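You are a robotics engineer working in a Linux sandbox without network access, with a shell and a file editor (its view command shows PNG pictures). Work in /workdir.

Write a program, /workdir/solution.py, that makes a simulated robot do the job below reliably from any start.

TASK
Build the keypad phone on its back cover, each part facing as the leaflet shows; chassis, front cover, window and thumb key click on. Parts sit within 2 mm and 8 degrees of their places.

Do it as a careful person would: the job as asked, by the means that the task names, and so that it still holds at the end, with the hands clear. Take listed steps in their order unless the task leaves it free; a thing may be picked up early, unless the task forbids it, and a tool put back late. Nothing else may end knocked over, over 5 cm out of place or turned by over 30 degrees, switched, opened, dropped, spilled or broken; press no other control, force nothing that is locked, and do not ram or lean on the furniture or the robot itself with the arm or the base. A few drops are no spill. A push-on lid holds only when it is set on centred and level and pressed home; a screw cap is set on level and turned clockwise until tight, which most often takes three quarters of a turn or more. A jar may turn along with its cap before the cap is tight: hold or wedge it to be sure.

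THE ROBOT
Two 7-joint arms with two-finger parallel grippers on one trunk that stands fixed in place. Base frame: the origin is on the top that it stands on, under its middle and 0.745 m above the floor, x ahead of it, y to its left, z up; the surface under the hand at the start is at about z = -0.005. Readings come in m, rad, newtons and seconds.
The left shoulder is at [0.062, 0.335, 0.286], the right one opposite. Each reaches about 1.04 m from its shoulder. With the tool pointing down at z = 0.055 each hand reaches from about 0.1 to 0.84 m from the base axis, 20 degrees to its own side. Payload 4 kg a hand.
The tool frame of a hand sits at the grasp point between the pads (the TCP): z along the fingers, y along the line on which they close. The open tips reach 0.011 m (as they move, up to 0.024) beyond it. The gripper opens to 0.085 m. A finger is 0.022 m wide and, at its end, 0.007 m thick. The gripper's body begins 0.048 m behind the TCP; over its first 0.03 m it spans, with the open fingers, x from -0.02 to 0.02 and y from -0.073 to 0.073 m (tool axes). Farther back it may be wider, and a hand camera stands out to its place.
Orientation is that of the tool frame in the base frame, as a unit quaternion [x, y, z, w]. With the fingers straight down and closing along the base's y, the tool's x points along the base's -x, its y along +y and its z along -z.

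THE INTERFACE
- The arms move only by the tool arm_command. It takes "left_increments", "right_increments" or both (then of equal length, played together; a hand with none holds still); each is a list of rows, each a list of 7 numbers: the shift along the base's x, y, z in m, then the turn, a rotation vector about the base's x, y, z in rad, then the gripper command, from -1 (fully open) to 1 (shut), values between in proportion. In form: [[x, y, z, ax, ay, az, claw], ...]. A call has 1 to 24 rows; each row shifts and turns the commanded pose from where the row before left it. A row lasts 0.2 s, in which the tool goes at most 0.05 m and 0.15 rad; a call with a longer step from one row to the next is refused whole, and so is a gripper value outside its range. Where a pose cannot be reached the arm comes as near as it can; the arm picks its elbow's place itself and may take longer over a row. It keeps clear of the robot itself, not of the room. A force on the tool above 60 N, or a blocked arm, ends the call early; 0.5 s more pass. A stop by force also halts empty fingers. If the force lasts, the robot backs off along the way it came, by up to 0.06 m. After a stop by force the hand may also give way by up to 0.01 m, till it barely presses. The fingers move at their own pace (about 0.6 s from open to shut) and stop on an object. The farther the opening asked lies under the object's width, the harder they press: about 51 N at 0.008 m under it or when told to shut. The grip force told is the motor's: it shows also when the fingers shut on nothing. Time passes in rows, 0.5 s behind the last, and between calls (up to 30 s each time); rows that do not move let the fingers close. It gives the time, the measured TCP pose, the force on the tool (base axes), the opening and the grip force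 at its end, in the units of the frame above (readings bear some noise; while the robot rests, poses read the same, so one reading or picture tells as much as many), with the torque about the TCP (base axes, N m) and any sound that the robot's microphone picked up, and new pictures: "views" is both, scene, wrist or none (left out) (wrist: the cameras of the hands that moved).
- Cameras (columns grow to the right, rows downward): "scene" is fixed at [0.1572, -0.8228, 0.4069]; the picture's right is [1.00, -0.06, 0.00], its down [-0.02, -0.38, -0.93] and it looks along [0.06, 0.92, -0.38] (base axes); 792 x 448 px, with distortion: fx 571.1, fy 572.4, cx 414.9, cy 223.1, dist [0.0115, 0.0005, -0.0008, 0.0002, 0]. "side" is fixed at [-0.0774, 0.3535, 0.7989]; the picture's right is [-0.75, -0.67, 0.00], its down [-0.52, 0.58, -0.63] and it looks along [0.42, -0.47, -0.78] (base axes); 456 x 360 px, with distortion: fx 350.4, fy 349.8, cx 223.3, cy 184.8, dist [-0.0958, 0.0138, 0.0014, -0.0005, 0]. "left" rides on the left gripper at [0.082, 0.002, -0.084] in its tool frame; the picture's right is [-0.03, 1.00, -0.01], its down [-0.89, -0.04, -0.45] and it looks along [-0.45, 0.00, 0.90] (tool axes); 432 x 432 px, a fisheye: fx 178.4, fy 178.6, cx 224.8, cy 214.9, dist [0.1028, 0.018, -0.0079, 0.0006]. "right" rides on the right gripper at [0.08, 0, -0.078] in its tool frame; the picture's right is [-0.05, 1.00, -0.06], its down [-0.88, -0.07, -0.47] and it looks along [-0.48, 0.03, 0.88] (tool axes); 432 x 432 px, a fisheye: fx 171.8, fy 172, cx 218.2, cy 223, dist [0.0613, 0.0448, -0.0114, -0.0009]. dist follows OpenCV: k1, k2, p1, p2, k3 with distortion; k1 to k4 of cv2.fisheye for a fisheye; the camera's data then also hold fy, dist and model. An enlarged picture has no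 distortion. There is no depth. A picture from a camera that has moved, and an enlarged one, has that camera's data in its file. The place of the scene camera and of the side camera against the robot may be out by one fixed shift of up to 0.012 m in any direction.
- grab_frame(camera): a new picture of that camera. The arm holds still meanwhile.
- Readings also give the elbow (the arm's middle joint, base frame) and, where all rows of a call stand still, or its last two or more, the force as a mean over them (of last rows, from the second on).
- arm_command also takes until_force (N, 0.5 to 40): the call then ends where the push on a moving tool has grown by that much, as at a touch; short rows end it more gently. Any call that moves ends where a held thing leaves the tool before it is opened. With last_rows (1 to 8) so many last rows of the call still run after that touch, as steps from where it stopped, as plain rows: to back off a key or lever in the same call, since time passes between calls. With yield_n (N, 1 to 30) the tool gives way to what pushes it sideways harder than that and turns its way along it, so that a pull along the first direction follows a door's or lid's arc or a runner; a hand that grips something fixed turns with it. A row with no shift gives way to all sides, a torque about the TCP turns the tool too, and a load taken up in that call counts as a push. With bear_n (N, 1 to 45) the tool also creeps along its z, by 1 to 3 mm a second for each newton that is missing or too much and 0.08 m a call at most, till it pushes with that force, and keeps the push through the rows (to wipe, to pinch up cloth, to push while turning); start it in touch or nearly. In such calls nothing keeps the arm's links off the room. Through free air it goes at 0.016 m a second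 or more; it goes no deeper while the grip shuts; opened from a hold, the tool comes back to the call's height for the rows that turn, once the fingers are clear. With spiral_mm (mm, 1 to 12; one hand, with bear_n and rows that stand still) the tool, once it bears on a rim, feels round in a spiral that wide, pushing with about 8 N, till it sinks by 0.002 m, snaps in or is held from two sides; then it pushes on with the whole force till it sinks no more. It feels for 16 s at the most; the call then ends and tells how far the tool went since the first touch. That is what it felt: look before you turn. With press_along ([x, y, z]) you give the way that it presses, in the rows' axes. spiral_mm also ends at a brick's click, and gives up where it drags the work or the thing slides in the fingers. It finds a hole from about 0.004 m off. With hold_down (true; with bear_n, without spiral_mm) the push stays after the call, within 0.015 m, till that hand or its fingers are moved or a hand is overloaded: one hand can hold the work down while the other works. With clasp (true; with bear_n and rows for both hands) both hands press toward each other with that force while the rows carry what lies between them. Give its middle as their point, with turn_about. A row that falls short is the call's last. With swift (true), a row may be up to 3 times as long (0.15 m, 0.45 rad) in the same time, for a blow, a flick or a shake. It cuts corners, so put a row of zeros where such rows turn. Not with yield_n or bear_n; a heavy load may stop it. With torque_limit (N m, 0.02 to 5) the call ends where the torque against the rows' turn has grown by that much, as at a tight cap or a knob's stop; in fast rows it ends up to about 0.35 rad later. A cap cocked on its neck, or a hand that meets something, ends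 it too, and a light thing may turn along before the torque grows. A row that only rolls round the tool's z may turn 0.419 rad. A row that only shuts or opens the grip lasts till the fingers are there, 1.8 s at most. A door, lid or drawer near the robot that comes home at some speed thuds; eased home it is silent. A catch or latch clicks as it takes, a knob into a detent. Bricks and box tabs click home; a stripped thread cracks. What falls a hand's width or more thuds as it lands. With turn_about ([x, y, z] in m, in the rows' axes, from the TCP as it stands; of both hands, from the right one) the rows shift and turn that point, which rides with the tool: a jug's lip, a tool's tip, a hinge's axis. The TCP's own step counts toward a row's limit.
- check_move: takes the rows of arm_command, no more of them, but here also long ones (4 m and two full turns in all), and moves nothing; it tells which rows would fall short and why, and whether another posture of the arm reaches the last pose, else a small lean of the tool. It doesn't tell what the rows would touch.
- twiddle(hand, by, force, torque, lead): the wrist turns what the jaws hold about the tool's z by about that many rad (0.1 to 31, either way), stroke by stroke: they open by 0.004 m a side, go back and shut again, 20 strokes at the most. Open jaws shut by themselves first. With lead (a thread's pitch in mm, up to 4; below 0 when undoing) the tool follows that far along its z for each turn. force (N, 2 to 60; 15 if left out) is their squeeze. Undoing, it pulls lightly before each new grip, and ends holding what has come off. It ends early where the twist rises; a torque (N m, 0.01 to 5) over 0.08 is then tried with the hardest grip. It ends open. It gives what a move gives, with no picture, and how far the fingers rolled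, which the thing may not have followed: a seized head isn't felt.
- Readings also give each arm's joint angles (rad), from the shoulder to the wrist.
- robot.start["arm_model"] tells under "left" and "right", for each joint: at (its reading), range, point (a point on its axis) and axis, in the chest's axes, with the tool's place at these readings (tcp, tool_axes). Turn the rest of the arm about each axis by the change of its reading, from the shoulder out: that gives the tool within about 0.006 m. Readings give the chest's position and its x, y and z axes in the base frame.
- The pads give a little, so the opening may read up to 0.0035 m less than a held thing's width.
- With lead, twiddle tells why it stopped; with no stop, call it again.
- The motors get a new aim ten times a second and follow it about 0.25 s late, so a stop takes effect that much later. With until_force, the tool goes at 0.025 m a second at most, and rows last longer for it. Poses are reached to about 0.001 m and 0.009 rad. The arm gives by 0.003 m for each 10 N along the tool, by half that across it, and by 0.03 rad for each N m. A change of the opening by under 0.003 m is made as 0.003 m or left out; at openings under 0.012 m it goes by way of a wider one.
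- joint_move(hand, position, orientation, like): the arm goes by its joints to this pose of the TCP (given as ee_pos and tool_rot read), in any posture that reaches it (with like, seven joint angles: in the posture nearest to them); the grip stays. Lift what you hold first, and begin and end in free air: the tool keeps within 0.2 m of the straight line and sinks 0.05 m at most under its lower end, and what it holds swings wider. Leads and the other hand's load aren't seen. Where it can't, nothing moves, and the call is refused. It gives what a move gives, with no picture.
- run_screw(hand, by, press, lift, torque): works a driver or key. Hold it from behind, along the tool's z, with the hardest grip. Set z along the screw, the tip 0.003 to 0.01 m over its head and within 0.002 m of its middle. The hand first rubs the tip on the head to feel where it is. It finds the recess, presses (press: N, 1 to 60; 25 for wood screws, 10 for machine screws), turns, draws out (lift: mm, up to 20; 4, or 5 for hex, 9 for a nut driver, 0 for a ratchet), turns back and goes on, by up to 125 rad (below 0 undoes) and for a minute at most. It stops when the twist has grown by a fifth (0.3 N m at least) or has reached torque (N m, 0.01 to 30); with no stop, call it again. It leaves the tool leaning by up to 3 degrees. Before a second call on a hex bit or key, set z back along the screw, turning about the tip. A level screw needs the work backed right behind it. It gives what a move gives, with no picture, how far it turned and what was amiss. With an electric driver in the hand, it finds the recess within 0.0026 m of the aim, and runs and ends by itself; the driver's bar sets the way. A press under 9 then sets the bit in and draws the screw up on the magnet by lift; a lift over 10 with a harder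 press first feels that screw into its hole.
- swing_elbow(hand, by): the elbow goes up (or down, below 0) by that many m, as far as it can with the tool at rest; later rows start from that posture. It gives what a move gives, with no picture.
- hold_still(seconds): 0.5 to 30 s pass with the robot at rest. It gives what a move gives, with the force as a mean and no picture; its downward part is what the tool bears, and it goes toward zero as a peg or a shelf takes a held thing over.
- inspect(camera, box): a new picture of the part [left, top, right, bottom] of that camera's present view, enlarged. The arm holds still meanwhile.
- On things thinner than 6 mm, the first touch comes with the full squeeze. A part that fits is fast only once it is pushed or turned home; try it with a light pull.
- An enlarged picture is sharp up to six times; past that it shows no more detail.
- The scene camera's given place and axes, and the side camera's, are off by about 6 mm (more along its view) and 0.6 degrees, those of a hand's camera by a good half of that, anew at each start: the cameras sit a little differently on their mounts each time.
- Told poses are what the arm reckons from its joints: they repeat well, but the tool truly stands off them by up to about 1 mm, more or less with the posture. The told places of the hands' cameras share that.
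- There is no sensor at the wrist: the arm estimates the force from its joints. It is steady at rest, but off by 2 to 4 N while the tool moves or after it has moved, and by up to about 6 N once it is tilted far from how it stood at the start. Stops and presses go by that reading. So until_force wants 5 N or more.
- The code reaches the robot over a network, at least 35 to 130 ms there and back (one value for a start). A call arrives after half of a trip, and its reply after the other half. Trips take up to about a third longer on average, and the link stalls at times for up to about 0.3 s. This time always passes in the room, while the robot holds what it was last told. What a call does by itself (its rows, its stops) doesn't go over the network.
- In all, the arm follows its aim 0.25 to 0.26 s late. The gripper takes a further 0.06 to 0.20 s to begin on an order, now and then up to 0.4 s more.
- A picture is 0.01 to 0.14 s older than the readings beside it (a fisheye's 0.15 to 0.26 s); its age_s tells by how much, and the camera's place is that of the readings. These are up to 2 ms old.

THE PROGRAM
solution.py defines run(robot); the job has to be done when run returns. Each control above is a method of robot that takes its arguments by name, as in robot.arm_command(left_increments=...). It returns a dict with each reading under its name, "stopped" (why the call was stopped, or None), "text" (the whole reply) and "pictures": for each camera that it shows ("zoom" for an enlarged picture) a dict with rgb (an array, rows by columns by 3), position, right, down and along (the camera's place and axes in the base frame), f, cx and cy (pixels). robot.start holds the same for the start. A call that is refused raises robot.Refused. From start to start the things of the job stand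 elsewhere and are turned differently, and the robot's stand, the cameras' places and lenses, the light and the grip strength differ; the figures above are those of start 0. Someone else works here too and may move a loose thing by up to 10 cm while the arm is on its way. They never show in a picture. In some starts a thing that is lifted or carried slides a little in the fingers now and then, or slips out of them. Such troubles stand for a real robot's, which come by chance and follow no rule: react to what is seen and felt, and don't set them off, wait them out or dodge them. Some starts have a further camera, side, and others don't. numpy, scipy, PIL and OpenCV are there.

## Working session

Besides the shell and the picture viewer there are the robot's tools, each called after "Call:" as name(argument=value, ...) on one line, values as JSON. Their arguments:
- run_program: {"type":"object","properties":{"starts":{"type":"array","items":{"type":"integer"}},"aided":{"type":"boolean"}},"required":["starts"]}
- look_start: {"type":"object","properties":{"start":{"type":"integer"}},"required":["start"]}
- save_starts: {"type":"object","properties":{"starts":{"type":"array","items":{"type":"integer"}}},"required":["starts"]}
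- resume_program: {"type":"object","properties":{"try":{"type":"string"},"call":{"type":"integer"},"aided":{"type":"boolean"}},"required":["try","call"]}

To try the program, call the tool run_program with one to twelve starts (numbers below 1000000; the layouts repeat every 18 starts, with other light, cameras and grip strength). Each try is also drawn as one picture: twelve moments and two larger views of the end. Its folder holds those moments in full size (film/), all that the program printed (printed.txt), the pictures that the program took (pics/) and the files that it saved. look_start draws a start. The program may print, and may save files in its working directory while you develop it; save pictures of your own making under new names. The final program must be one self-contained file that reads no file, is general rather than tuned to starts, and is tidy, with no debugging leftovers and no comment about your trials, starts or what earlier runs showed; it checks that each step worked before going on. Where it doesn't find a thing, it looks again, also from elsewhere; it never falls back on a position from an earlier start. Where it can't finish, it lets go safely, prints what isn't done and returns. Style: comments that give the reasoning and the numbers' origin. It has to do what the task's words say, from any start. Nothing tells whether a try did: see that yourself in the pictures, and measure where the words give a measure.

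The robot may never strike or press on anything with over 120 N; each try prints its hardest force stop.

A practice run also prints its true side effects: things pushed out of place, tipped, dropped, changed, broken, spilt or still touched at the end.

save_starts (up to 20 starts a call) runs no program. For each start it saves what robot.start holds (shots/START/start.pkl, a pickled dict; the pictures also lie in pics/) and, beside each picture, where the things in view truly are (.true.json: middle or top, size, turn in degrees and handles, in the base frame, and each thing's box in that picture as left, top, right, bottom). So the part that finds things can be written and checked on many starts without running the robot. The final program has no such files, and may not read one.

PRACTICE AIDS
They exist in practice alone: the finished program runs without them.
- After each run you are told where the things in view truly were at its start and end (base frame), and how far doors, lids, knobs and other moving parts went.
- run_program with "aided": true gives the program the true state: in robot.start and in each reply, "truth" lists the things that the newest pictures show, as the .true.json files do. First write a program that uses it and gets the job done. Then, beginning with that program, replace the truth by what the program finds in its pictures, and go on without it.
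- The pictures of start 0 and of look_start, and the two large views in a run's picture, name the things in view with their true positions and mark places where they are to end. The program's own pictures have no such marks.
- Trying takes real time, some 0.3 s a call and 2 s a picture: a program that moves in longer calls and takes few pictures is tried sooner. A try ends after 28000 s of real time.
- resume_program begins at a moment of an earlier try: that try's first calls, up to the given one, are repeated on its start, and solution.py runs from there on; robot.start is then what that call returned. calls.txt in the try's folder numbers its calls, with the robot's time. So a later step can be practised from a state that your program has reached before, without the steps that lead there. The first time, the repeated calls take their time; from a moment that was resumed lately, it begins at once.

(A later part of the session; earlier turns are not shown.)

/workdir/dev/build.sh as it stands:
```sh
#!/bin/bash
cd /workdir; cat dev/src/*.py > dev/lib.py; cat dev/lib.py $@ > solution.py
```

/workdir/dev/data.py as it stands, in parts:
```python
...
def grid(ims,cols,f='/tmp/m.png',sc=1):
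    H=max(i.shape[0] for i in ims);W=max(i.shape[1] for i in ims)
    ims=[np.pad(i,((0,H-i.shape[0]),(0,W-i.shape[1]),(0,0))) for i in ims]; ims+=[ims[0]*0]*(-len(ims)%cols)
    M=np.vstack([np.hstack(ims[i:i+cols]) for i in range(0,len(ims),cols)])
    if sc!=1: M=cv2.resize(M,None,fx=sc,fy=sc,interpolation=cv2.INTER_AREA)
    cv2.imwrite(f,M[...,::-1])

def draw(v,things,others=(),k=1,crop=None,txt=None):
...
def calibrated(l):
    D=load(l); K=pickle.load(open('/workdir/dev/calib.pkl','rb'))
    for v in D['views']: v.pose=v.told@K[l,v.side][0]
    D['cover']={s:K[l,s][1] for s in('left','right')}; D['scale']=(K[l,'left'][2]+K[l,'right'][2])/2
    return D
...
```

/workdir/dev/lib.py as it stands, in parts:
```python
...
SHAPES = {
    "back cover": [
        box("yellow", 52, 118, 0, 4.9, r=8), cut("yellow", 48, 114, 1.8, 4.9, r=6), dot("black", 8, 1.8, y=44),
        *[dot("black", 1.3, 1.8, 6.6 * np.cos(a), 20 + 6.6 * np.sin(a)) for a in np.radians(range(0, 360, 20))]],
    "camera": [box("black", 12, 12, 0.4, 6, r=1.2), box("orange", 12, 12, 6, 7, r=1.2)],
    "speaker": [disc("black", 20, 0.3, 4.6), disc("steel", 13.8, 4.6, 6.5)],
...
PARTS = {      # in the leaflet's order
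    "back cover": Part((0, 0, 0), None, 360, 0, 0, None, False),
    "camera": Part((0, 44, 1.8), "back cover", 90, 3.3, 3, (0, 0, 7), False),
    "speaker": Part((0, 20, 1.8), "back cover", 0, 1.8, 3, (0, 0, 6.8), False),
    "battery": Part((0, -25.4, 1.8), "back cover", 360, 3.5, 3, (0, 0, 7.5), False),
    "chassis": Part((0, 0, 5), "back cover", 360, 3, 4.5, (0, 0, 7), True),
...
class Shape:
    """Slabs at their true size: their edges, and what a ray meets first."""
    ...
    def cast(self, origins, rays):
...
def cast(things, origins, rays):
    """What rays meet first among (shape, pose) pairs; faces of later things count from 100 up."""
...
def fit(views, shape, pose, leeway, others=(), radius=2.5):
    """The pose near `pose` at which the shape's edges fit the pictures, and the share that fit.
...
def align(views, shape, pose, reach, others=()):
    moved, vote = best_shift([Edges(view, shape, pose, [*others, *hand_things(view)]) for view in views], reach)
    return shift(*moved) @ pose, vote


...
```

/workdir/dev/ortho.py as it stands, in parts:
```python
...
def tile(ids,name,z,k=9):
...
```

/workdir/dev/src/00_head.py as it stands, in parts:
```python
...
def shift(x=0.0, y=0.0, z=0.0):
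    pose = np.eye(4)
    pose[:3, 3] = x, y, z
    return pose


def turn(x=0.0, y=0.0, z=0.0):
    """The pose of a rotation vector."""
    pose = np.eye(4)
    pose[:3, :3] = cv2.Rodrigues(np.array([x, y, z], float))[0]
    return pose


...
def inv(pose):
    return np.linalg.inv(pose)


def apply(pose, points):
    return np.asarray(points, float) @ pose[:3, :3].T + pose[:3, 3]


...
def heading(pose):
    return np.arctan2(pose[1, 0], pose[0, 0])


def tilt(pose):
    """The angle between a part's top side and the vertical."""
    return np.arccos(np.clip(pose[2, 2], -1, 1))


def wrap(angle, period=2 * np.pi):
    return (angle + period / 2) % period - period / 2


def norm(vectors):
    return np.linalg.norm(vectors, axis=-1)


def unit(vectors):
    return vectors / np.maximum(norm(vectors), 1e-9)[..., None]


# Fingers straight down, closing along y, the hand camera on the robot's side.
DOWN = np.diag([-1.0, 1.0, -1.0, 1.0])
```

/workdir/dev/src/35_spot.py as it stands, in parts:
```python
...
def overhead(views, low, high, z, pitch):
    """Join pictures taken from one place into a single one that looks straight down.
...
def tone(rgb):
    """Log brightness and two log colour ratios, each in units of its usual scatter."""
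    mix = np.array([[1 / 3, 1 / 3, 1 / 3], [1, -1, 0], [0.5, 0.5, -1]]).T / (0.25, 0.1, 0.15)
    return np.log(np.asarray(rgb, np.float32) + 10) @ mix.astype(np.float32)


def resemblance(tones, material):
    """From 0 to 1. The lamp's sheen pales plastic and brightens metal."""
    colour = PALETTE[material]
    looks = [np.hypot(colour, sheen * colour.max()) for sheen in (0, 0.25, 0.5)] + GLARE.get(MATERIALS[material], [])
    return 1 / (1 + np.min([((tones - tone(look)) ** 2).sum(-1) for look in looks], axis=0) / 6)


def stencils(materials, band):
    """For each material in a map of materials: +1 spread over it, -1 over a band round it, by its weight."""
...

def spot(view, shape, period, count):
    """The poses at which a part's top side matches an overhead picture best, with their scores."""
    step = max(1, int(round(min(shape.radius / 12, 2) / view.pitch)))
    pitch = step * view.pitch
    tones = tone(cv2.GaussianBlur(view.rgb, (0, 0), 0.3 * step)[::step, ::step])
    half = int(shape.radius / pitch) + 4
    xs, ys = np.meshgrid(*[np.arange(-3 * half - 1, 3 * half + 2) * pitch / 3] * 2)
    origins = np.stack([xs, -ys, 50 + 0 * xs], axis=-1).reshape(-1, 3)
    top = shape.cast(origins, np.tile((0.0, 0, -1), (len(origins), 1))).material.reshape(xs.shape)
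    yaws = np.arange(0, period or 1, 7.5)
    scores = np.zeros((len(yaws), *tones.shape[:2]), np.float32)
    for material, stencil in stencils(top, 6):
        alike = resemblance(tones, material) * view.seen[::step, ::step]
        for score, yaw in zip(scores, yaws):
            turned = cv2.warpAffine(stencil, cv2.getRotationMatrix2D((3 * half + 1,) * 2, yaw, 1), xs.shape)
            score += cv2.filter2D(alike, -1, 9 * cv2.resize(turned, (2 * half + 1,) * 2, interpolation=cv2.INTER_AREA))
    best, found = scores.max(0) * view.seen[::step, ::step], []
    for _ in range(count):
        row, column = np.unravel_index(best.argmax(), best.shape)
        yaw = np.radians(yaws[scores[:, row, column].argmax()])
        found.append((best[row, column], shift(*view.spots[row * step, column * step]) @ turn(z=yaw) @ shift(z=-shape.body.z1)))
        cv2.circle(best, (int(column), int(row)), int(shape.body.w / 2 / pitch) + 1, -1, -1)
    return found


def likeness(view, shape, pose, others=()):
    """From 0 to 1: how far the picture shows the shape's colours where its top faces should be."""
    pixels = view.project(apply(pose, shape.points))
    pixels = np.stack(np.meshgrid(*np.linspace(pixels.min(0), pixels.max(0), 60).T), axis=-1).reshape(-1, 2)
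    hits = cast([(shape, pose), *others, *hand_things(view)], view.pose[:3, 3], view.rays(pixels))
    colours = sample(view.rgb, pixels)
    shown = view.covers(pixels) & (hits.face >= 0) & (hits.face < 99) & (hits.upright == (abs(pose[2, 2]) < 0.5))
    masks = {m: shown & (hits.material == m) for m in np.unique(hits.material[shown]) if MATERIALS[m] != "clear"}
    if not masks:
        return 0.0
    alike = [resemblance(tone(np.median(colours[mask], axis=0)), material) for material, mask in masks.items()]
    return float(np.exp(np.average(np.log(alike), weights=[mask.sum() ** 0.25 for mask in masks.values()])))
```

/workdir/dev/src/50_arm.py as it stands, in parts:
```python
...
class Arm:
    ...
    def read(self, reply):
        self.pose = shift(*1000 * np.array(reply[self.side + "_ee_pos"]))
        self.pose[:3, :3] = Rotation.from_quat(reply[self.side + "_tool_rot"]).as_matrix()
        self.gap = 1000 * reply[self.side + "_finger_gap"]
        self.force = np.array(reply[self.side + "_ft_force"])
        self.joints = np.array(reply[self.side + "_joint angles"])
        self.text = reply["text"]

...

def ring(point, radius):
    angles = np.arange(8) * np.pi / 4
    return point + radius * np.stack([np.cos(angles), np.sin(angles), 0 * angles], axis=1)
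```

View /tmp/m.png

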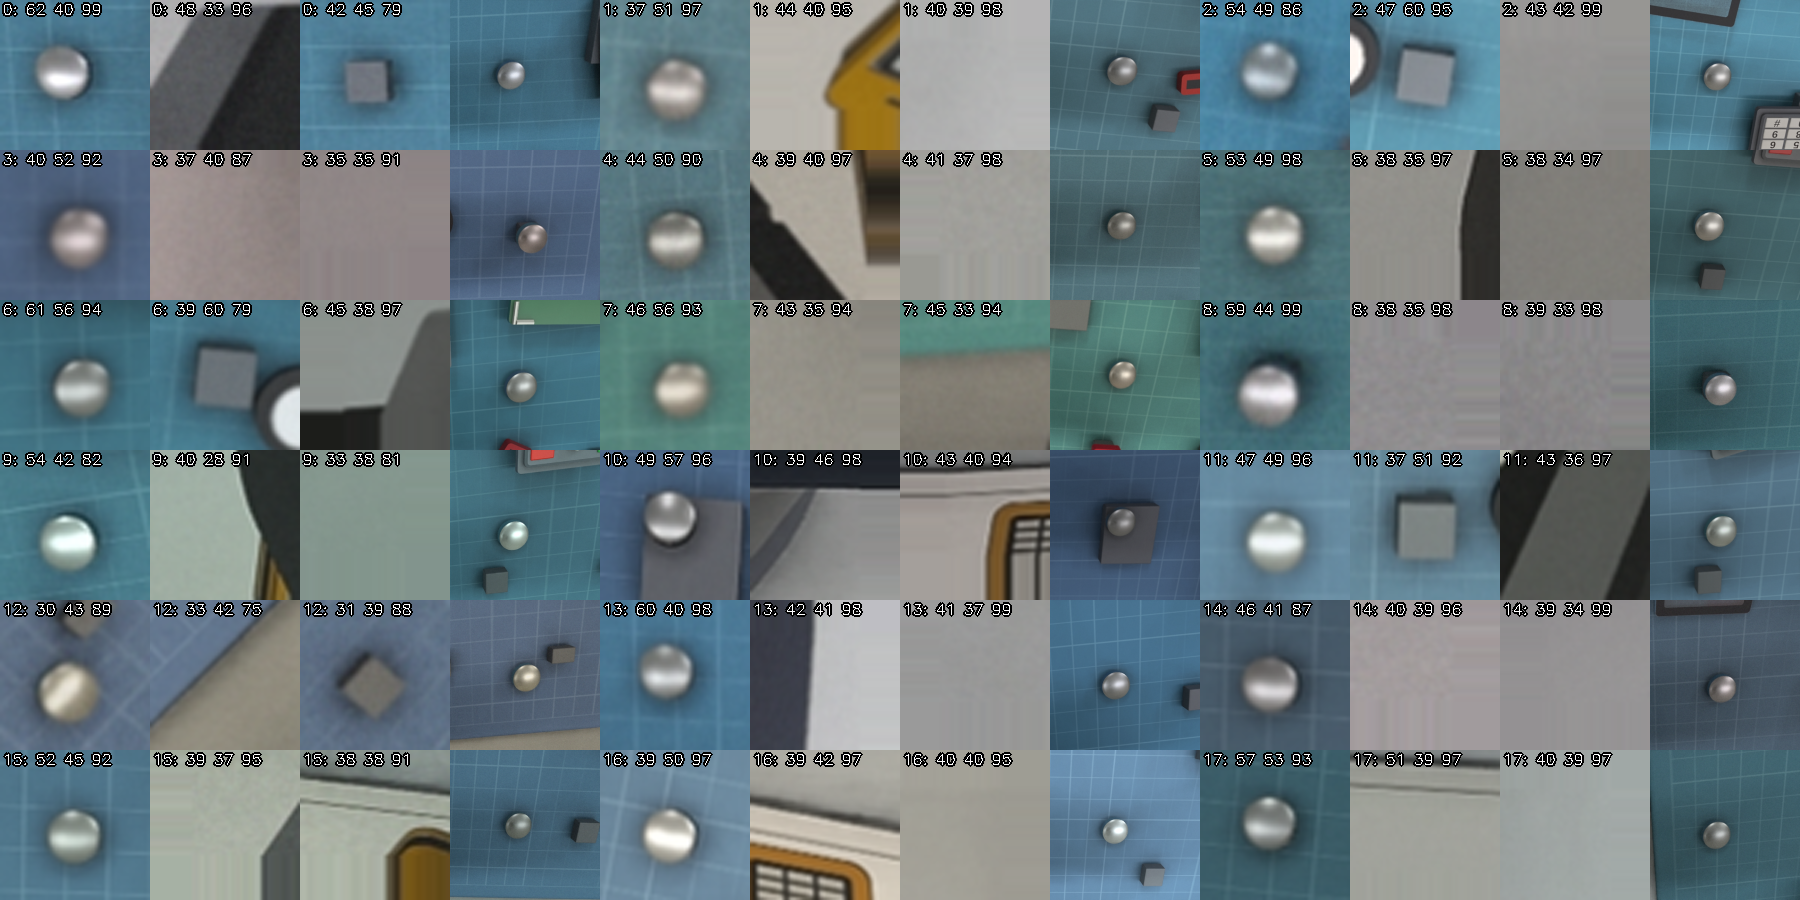

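```bash
cd /workdir/dev
python3 - <<'EOF'
s=open('src/35_spot.py').read()
a=s.index('def spot('); b=s.index('def likeness')
s=s[:a]+'''def spot(view, shape, lying, period, count):
    """The poses, with their scores, at which a part matches an overhead picture best.

    lying: the turn that lays it on a face; period: the yaw in degrees after which it looks the same.
    """
    step = max(1, int(round(min(shape.radius / 12, 2) / view.pitch)))
    pitch = step * view.pitch
    tones = tone(cv2.GaussianBlur(view.rgb, (0, 0), 0.3 * step)[::step, ::step])
    seen = view.seen[::step, ::step].astype(np.uint8)
    lying = lying @ shift(*-shape.middle)
    lying = shift(z=-np.percentile(apply(lying, shape.points)[:, 2], 75)) @ lying
    # The pattern is drawn three times finer than the picture, then turned and averaged down.
    half = int(shape.radius / pitch) + 4
    xs, ys = np.meshgrid(*[np.arange(-3 * half - 1, 3 * half + 2) * pitch / 3] * 2)
    origins = np.stack([xs, -ys, 50 + 0 * xs], axis=-1).reshape(-1, 3)
    top = cast([(shape, lying)], origins, np.tile((0.0, 0, -1), (len(origins), 1))).material.reshape(xs.shape)
    yaws = np.arange(0, period or 1, 7.5)
    scores = np.zeros((len(yaws), *seen.shape), np.float32)
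    for material, stencil in stencils(top, 6):
        alike = resemblance(tones, material) * seen
        for score, yaw in zip(scores, yaws):
            turned = cv2.warpAffine(stencil, cv2.getRotationMatrix2D((3 * half + 1,) * 2, yaw, 1), xs.shape)
            score += cv2.filter2D(alike, -1, 9 * cv2.resize(turned, (2 * half + 1,) * 2, interpolation=cv2.INTER_AREA))
    best, found = scores.max(0) * cv2.erode(seen, np.ones((int(20 / pitch),) * 2)), []
    for _ in range(count):
        row, column = np.unravel_index(best.argmax(), best.shape)
        if best[row, column] <= 0:
            break
        yaw = np.radians(yaws[scores[:, row, column].argmax()])
        found.append((best[row, column], shift(*view.spots[row * step, column * step]) @ turn(z=yaw) @ lying))
        cv2.circle(best, (int(column), int(row)), int(shape.body.w / 2 / pitch) + 1, 0, -1)
    return found


'''+s[b:]
s+='''def ways_to_lie(name):
    """(turn, period) for each face that a part may rest on: only the two small boxes stay up on their sides."""
    ways = [(np.eye(4), PARTS[name].period)]
    if name in ("camera", "earpiece"):
        ways += [(turn(x=np.pi / 2), 360), (turn(x=np.pi), PARTS[name].period)]
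    if name == "earpiece":
        ways += [(turn(y=np.pi / 2), 180)]
    return ways


def search(view, name, shape, count):
    """Likely poses of a part in an overhead picture, as (score, pose), judged by pattern, edges and colours."""
    found = []
    for k, (lying, period) in enumerate(ways_to_lie(name)):
        for score, pose in spot(view, shape, lying, period, count if k == 0 else 3):
            pose, share = fit([view], shape, pose, [2, 2, 5, 0.03, 0.03, 0.08], radius=3)
            # The plain other faces are easily mistaken, and seldom up.
            found.append((np.sqrt(score * share * likeness(view, shape, pose)) * (0.7 if k else 1), pose))
    return found


def judge(views, shape, pose, leeway, others=(), radius=2.5):
    """Fit a pose and rate it by edges and colours: (score, pose). Glare may spoil the colours of one picture."""
    pose, share = fit(views, shape, pose, leeway, others, radius)
    return share * max(likeness(view, shape, pose, others) for view in views), pose


def best_of(scored):
    return max(scored, key=lambda item: item[0], default=(0.0, None))


def pin_down(views, name, shape, point, radius):
    """The score and exact pose of a part within `radius` of a point, from close pictures."""
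    leeway = [2, 2, 2, 0.1, 0.1, 0.08]
    guesses = []
    for view in views:
        flat = overhead([view], point[:2] - radius, point[:2] + radius, point[2] + shape.height / 2, 0.5)
        guesses += [pose for way in ways_to_lie(name) for _, pose in spot(flat, shape, *way, 2)]
    score, pose = best_of(judge(views, shape, align(views, shape, guess, (6, 6, 14))[0], leeway) for guess in guesses)
    if pose is None:
        return score, pose
    middle = shift(*apply(pose, shape.middle))

    def level(pose):
        up = pose[:3, np.argmax(np.abs(pose[2, :3]))]
        axis = np.cross(up * np.sign(up[2]), (0, 0, 1))
        return middle @ turn(*unit(axis) * np.arcsin(norm(axis))) @ inv(middle) @ pose

    flat_score, flat = judge(views, shape, level(pose), [2, 2, 2, 0.003, 0.003, 0.08])
    if flat_score < max(0.5, 0.93 * score):
        # It may have slipped half off its block: try slopes of 14 and 28 degrees all round.
        slopes = [middle @ turn(*axis) @ inv(middle) @ flat for angle in (0.25, 0.5) for axis in ring(0, angle)]
        slopes = sorted((align(views, shape, slope, (4, 4, 6)) for slope in slopes), key=lambda item: -item[1])
        score, pose = best_of([(score, pose), *(judge(views, shape, slope, leeway) for slope, _ in slopes[:4])])
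    return (flat_score, flat) if flat_score >= 0.9 * score else (score, pose)


'''
open('src/35_spot.py','w').write(s)
s=open('src/50_arm.py').read(); a=s.index('def ring'); r=s[a:]; open('src/50_arm.py','w').write(s[:a])
s=open('src/00_head.py').read(); s=s.replace('# Fingers straight down',r.rstrip()+'\n\n\n# Fingers straight down'); open('src/00_head.py','w').write(s)
EOF
./build.sh; cat > pin_test.py <<'EOF'
from data import *
import time
from multiprocessing import Pool
def one(l):
    D=calibrated(l); R={}; ims=[]
    for n in list(PARTS)[1:]:
        V=[v for v in D['views'] if v.tag==n][-2:]; t=D['truth'][n]; sh=Shape(SHAPES[n],D['scale'])
        if len(V)<2: R[n]=0; continue
        c=1000*np.array(t['centre']); t0=time.time()
        s,p=pin_down(V,n,sh,np.r_[c[:2]+(2,-2),D['cover']['left'][2,3]+6],sh.radius+20); R[n]=s
        e=apply(p,sh.middle)-c; dy=wrap(np.degrees(heading(p))-t['yaw'],PARTS[n].period or 1e-3); dt=np.degrees(tilt(p))-t['tilt']
        if np.abs(e[:2]).max()>2 or abs(e[2])>(4 if n=='chassis' else 2) or abs(dy)>2 or abs(dt)>1.5 or t['tilt']>5:
            print(l,n,'%.2f'%s,np.round(e,1),'dyaw %.1f tilt %d %+.1f  %.1fs'%(dy,t['tilt'],dt,time.time()-t0)); ims.append(draw(V[0],[(sh,p)],k=2,crop=300,txt='%d %s'%(l,n)))
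    return R,ims
cv2.setNumThreads(1)
with Pool(2) as P: out=P.map(one,range(18))
for n in out[0][0]: print('%-12s'%n,' '.join('%2d'%(100*o[0][n]) for o in out))
grid([i for o in out for i in o[1]][:24],6)
EOF
export OMP_NUM_THREADS=1 OPENBLAS_NUM_THREADS=1; time python3 pin_test.py
```

```text
3 speaker 0.44 [0.7 0.7 1.8] dyaw 0.0 tilt 0 +4.1  0.7s
3 screen 0.62 [-0.   0.3  0.6] dyaw 0.4 tilt 20 +0.1  0.8s
4 speaker 0.46 [-0.4 -0.2 -1.4] dyaw -0.0 tilt 0 +8.2  0.7s
4 chassis 0.85 [-0.3 -0.5 -4.3] dyaw 0.2 tilt 0 +0.1  0.6s
5 speaker 0.46 [-0.2 -0.1 -0.1] dyaw 0.0 tilt 0 +3.2  0.6s
5 buzzer 0.42 [-1.3  0.5  0.2] dyaw -0.0 tilt 0 +3.4  0.5s
5 screen 0.77 [0.2 0.5 0.9] dyaw 0.5 tilt 19 +0.2  0.8s
9 speaker 0.39 [0.9 0.4 1.7] dyaw -0.0 tilt 0 +4.1  0.6s
9 earpiece 0.44 [-0.1 -1.1  2.2] dyaw -0.2 tilt 90 +90.0  1.4s
9 buzzer 0.51 [ 0.   0.7 -1.1] dyaw -0.0 tilt 0 +2.9  0.6s
10 speaker 0.49 [ 1.3 -0.1  0.9] dyaw 0.0 tilt 0 +4.1  0.7s
10 chassis 0.85 [ 2.1 -0.3 -3. ] dyaw -0.3 tilt 0 +0.0  0.6s
11 speaker 0.46 [-0.1 -0.3  0.1] dyaw 0.0 tilt 0 +3.8  0.7s
12 speaker 0.40 [-0.6  0.3 -0.1] dyaw 0.0 tilt 0 +3.3  0.7s
12 earpiece 0.57 [-0.1  0.5  1. ] dyaw -0.3 tilt 0 +180.0  1.2s
12 screen 0.69 [-0.1 -0.2  0.6] dyaw -0.4 tilt 17 +0.7  0.9s
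13 speaker 0.47 [-0.2  0.2  0.2] dyaw 0.0 tilt 0 +7.1  0.7s
14 speaker 0.44 [ 1.   0.1 -0.3] dyaw -0.0 tilt 0 +2.3  0.7s
14 keypad 0.65 [ 0.1  0.4 -0.2] dyaw -0.4 tilt 15 -0.1  1.6s
14 window 0.61 [0.3 0.4 0.3] dyaw 0.1 tilt 18 +0.3  0.7s
camera       74 62 62 57 63 66 70 54 74 54 50 70  0 80 64 68 68 55
speaker      50 45 44 43 45 46 45 45 39 39 48 46 40 47 43 47 51 39
battery      67 68 62 60 55 55 57 53 65 55 59 70 53 52 60 61 69 54
chassis      85 72 75 70 85 79 76 70 74 67 84 72 65 81 72 72 86 84
earpiece     76 72 80 64 67 77 84 72 77 44 56 65 57 53 65 67 79 78
buzzer       44 54 47 47 53 41 53 46 38 50 47 46 45 46 43 51 66 41
board        57 64 71 55 58 59 65 59 51 59 61 62 62 69 66 64 59 64
keypad       75 79 74 71 75 75 78 72 58 60 70 69 70 58 64 70 67 71
screen       75 76 85 62 84 77 83 73 68 66 72 84 68 78 79 75 79 77
front cover  43 37 43 35 36 40 36 32 38 34 56 41 35 34 41 49 49 49
thumb key    59 50 63 54 45 67 65 53 68 54 42 67 59 61 56 56 70 50
window        0 80 81 69 82 72 75 71 55 57 72 77 68 76 61 71 74 71
real	1m25.619s
user	2m47.600s
sys	0m1.330s
```

View /tmp/m.png

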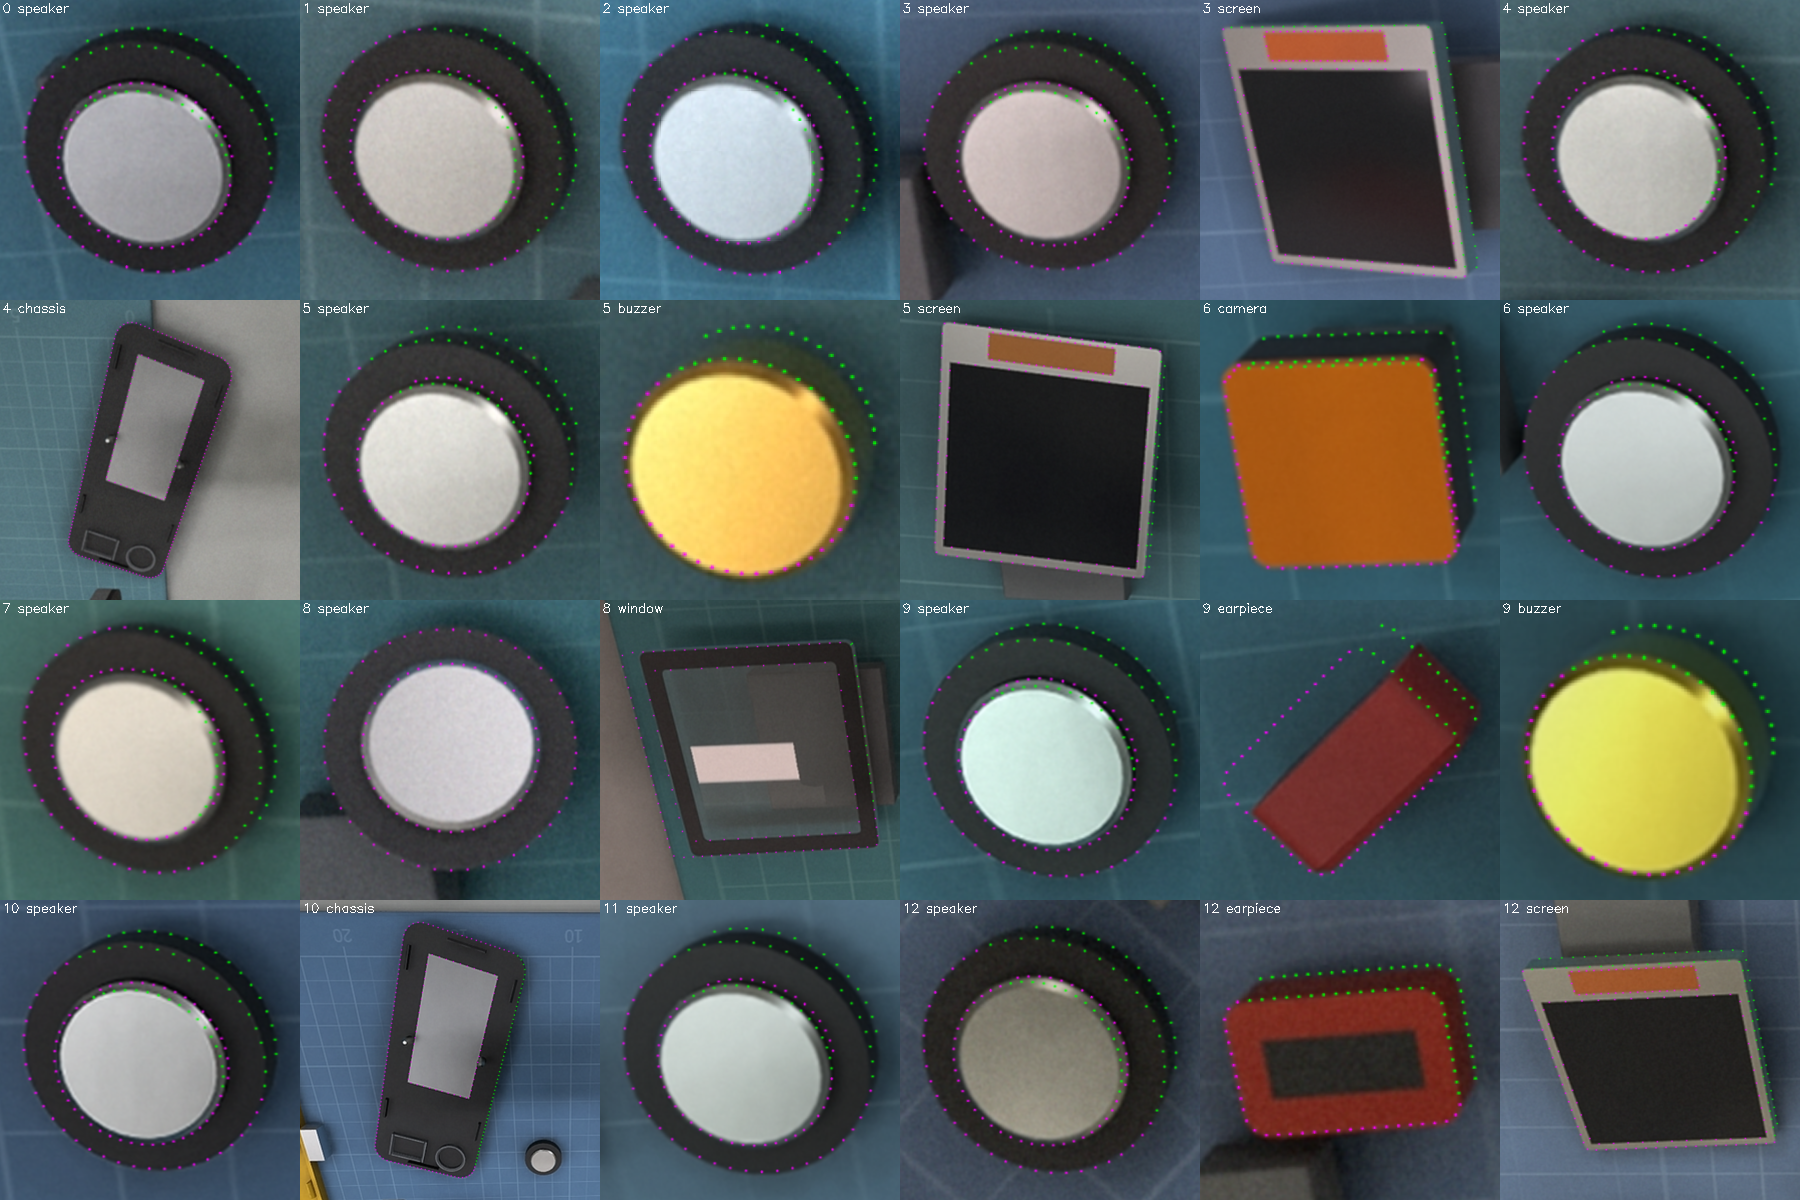

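```bash
cd /workdir && ls dev && cat dev/build.sh && cat dev/00_head.py dev/10_models.py dev/15_shape.py
```

```text
ba.py
base0.py
build.sh
calib.pkl
calib_all.py
collect.py
colours.pkl
data.py
label.py
labels.pkl
layouts.py
lib.py
mont.py
ortho.py
pin_test.py
probe.py
refine.py
spot_test.py
src
stats_.py
trial1.py
#!/bin/bash
cd /workdir; cat dev/src/*.py > dev/lib.py; cat dev/lib.py $@ > solution.pycat: dev/00_head.py: No such file or directory
cat: dev/10_models.py: No such file or directory
cat: dev/15_shape.py: No such file or directory
```

```bash
cd /workdir && cat dev/20_view.py dev/30_fit.py dev/35_spot.py
```

```text
cat: dev/20_view.py: No such file or directory
cat: dev/30_fit.py: No such file or directory
cat: dev/35_spot.py: No such file or directory
```

```bash
cd /workdir && cat dev/40_calibrate.py dev/50_arm.py dev/trial1.py
```

```text
import pickle
NAMES={'back cover':'back cover','camera module':'camera','loudspeaker':'speaker','phone battery':'battery','chassis':'chassis','front cover':'front cover','buzzer motor':'buzzer','earpiece':'earpiece','main board':'board','screen module':'screen','keypad':'keypad','screen window':'window','thumb key':'thumb key'}
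SEATS={'back cover':((0,0,0),None,0,0),'camera':((0,44,1.8),'back cover',3.3,0),'speaker':((0,20,1.8),'back cover',1.8,1.3),'battery':((0,-25.4,1.8),'back cover',3.5,0),'chassis':((0,0,5),'back cover',3,0),
'earpiece':((9,47,12),'chassis',2.8,.3),'buzzer':((-13,47,12),'chassis',2.5,.5),'board':((0,-9,12),'chassis',.8,0),'keypad':((0,-33,15),'board',1.2,0),'screen':((0,15,15),'board',1.2,0),
'front cover':((0,0,12),'chassis',2.5,0),'thumb key':((0,-21.8,22),'keypad',1,0),'window':((0,15,21.5),'front cover',.4,1.4)}
def run(robot):
    A={s:Arm(robot,s) for s in('left','right')}; D={'views':[],'truth':{}}; log=open('log.txt','w',1); np.set_printoptions(precision=2,suppress=True)
    def L(*a): print(*a,file=log)
    def keep(tag,a,v): D['views'].append((tag,a.side,v.__dict__)); return v
    def travel(a,goal,h=75,tag=''):
        for lw in(False,True):
            p=route(a.aim,goal,h,lw)
            if a.can_follow(p):
                st=a.follow(*p,rest=3); st and L('STOP',tag,st); return True
        L('  no',tag,a.side,np.round(goal[:3,3]),a.check[:200]); return False
    def truth(a):
        for t in robot.grab_frame(camera=a.side)['truth']: D['truth'][NAMES.get(t['name'],t['name'])]=t
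    def tpose(n):
        t=D['truth'][n]; c=1000*np.array(t['centre']); c[2]=1000*t['foot_top_z'][0]; return shift(*c)@turn(z=np.radians(t['yaw']))
    for t in robot.start['truth']: D['truth'][NAMES.get(t['name'],t['name'])]=t
    def look(a,P,back,lat,h,tag,r,yaw=0):
        F=shift(*P)@turn(z=yaw); R=placed(F@DOWN,[0,0,0]); goal=placed(R,apply(F,[-back,lat,h])-apply(R,a.mount[:3,3]))
        if travel(a,goal,75,tag): return keep(tag,a,a.zoom(ring(P,r)))
    def park(a): a.follow(placed(a.aim,[*a.aim[:2,3],340])); a.park()
    def said(a): return a.text.split('truth')[0].replace('\n',' ')[:700]
    for a in A.values(): a.follow(placed(a.aim,[*a.aim[:2,3],340]))
    cur=[None]
    def use(a):
        if cur[0] is not a: park(A['left' if a.side=='right' else 'right']); a.get_ready(); cur[0]=a
        return a
    B=tpose('back cover'); sc=D['truth']['back cover']['size'][1]/.118; y0=heading(B)+np.pi/2
    for s in('left','right'):
        a=use(A[s]); F=[]; truth(a)
        for g in(80,30):
            a.set_opening(g); a.follow(a.aim,rest=2)
            for y in(-g/2-3,g/2+3): F.append(keep('finger',a,a.zoom(apply(a.pose,[[0,y,tip_reach(g)-42],[15,y,tip_reach(g)+8]]))))
        f0=a.camera_fix=rough_camera_fix(F)
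        C=[look(a,B[:3,3],*k[:3],'back cover',72,y0+k[3]) for k in[(60,0,260,0),(30,80,160,0),(30,-80,160,0),(40,0,160,a.sign*1.4),(40,0,160,a.sign*2.6),(80,0,170,0)]]; C=[c for c in C if c]
        p,_=align(C,Shape(SHAPES['back cover'],sc),B,[5,5,5])
        for CC in([c for c in C if abs(wrap(heading(c.tool)-np.pi-y0))<.3],C):
            fix,q,s1,sh=calibrate(F,CC,f0,p,sc); L(s,len(CC),fix[:3,3],np.degrees(rotvec(fix)),q[:3,3],s1,np.array(sh))
        a.camera_fix=fix; a.B=B=q; sc=s1; D[s]=a.mount
        a.opening=0; T=B@shift(0,-25,1.8*sc+tip_reach(0))@turn(z=np.pi/2)@DOWN; travel(a,shift(z=6)@T); st=a.follow(shift(z=-4)@T,pace=1,until_force=6); L('touch',a.pose[2,3]-T[2,3],a.force,st)
        a.follow(shift(z=-2)@a.aim,rest=2); L('touch',a.pose[2,3]-T[2,3],a.force); a.follow(shift(z=50)@T); a.opening=80
    SH={n:Shape(s,sc) for n,s in SHAPES.items()}; rel={'back cover':np.eye(4)}
    def others(n): return [(Shape(STOPS,sc),B)]+[(SH[m],B@r) for m,r in rel.items() if m!=n]
    def servo(a,T,tag):
        for k in range(3):
            e=T[:3,3]-a.pose[:3,3]; L('   servo',tag,e,np.degrees(rotvec(T@inv(a.pose))))
            if np.abs(e).max()<.55: break
            a.follow(shift(*np.round(e))@a.aim,rest=2)
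    def pe(q,p): return np.r_[(inv(p)@q)[:3,3],np.degrees(rotvec(inv(p)@q))]
    todo=list(SEATS.items())[1:]; fails=0
    while todo and fails<4:
        n,(seat,base,tips,high)=todo[0]
        sh=SH[n]; p=tpose(n); P=p[:3,3]; w=sh.body.w; L('==',n)
        ok=lambda a: 670>norm(P[:2]-[60,330*a.sign])>280
        a=use(cur[0] if ok(cur[0]) else A['left' if cur[0].side=='right' else 'right']); a.opening=80; B=a.B
        look(a,P,45,45*a.sign,165,n,sh.radius+15,y0); truth(a); p=tpose(n); P=p[:3,3]
        V=[look(a,P,45,l,165,n,sh.radius+12,y0) for l in(75*a.sign,-15*a.sign)]
        p,_=align(V,sh,p,[4,4,4]); p,s=fit(V,sh,p,[2,2,2,.003,.003,.05]); L(' found',p[:3,3],s)
        yaw=heading(p)+np.pi/2 if sh.body.r<w/2 else y0
        if sh.body.r>=w/2: p=shift(*p[:3,3])@turn(z=y0-np.pi/2)
        T=shift(*p[:3,3])@shift(z=tips*sc+tip_reach(w))@turn(z=yaw)@DOWN; a.opening=w+8
        travel(a,shift(z=15)@T); st=a.follow(T,until_force=8,pace=4); a.follow(a.aim,rest=1); servo(a,T,'pick'); T=a.pose
        a.set_opening(w-3); a.follow(a.aim,rest=1); L(' grip',st,w,a.gap,a.force,pe(a.pose,T)); H=inv(a.pose)@p; L(' held0',H[:3,3]); H[1,3]=0
        a.follow(shift(z=10)@a.aim,pace=5,rest=1)
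        S=lambda: B@shift(*sc*np.array(seat))
        v=keep('held '+n,a,a.zoom(ring((a.pose@H)[:3,3],sh.radius+4))); q,s=fit([v],sh,v.tool@H,[.5,.5,.3,.02,.02,.02]); L(' held',pe(q,v.tool@H),s,a.gap); H=inv(v.tool)@q; v.held=q
        T=S()@inv(H); T=placed(turn(z=heading(T)-np.pi)@DOWN,[0,0,0]); T=placed(T,S()[:3,3]-apply(T,H[:3,3]))
        travel(a,shift(z=9)@T,50)
        if a.gap<w-1.5: L('LOST'); fails+=1; a.follow(shift(z=60)@a.aim); truth(a); continue
        servo(a,shift(z=9)@T,'place')
        v=keep('hover '+n,a,a.zoom(ring(apply(B,[0,0,10]),65))); q,s=fit([v],SH[base],B@rel[base],[1,1,.2,.002,.002,.01],others(base)+[(sh,v.tool@H)]); L(' base',pe(q,B@rel[base]),s)
        f0=a.force.copy(); top=a.aim
        for d in(6,8,10,12,14):
            a.follow(shift(z=-d)@top,pace=2,rest=2); L('   down',d,(a.pose[:3,3]-T[:3,3]),a.force-f0,'CLICK' if 'click' in a.text else '')
            if abs(a.force[2]-f0[2])>7: break
        a.set_opening(w+4); a.follow(a.aim,rest=1); a.follow(shift(z=15)@a.aim,pace=5)
        def check():
            a.follow(shift(z=30)@a.aim); a.opening=80
            V=[look(a,S()[:3,3],45,l,165,'placed '+n,sh.radius+12,y0) for l in(45,-45)]; q,s=fit(V,sh,S(),[1,1,2,.03,.03,.05],others(n)); L(' placed',pe(q,S()),s)
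            truth(a); t=D['truth'][n]; L(' truth',apply(inv(B),1000*np.array(t['centre'])),1000*np.array(t['foot_top_z'])-B[2,3],t['yaw'],t['tilt'])
        check()
        if n in('chassis','front cover','thumb key','window'):
            g=40*sc if n=='front cover' else 0; a.opening=g; hh={'chassis':7,'front cover':11.3,'thumb key':4.6,'window':2.4}[n]
            T=S()@shift(z=hh*sc+tip_reach(g))@turn(z=np.pi/2)@DOWN; travel(a,shift(z=8)@T); f0=a.force.copy()
            for d in range(0,26,3):
                st=a.follow(shift(z=-d)@T,pace=2,rest=1); L('   press',d,(a.pose[:3,3]-T[:3,3]),a.force-f0,st)
                if 'click' in a.text: L(said(a)); break
                if abs(a.force[2]-f0[2])>45 or st: break
            a.follow(shift(z=10)@T,pace=5); check()
        todo.pop(0); rel[n]=shift(*sc*np.array(seat)); a.B=B; pickle.dump(D,open('data.pkl','wb'))cat: dev/40_calibrate.py: No such file or directory
cat: dev/50_arm.py: No such file or directory
```

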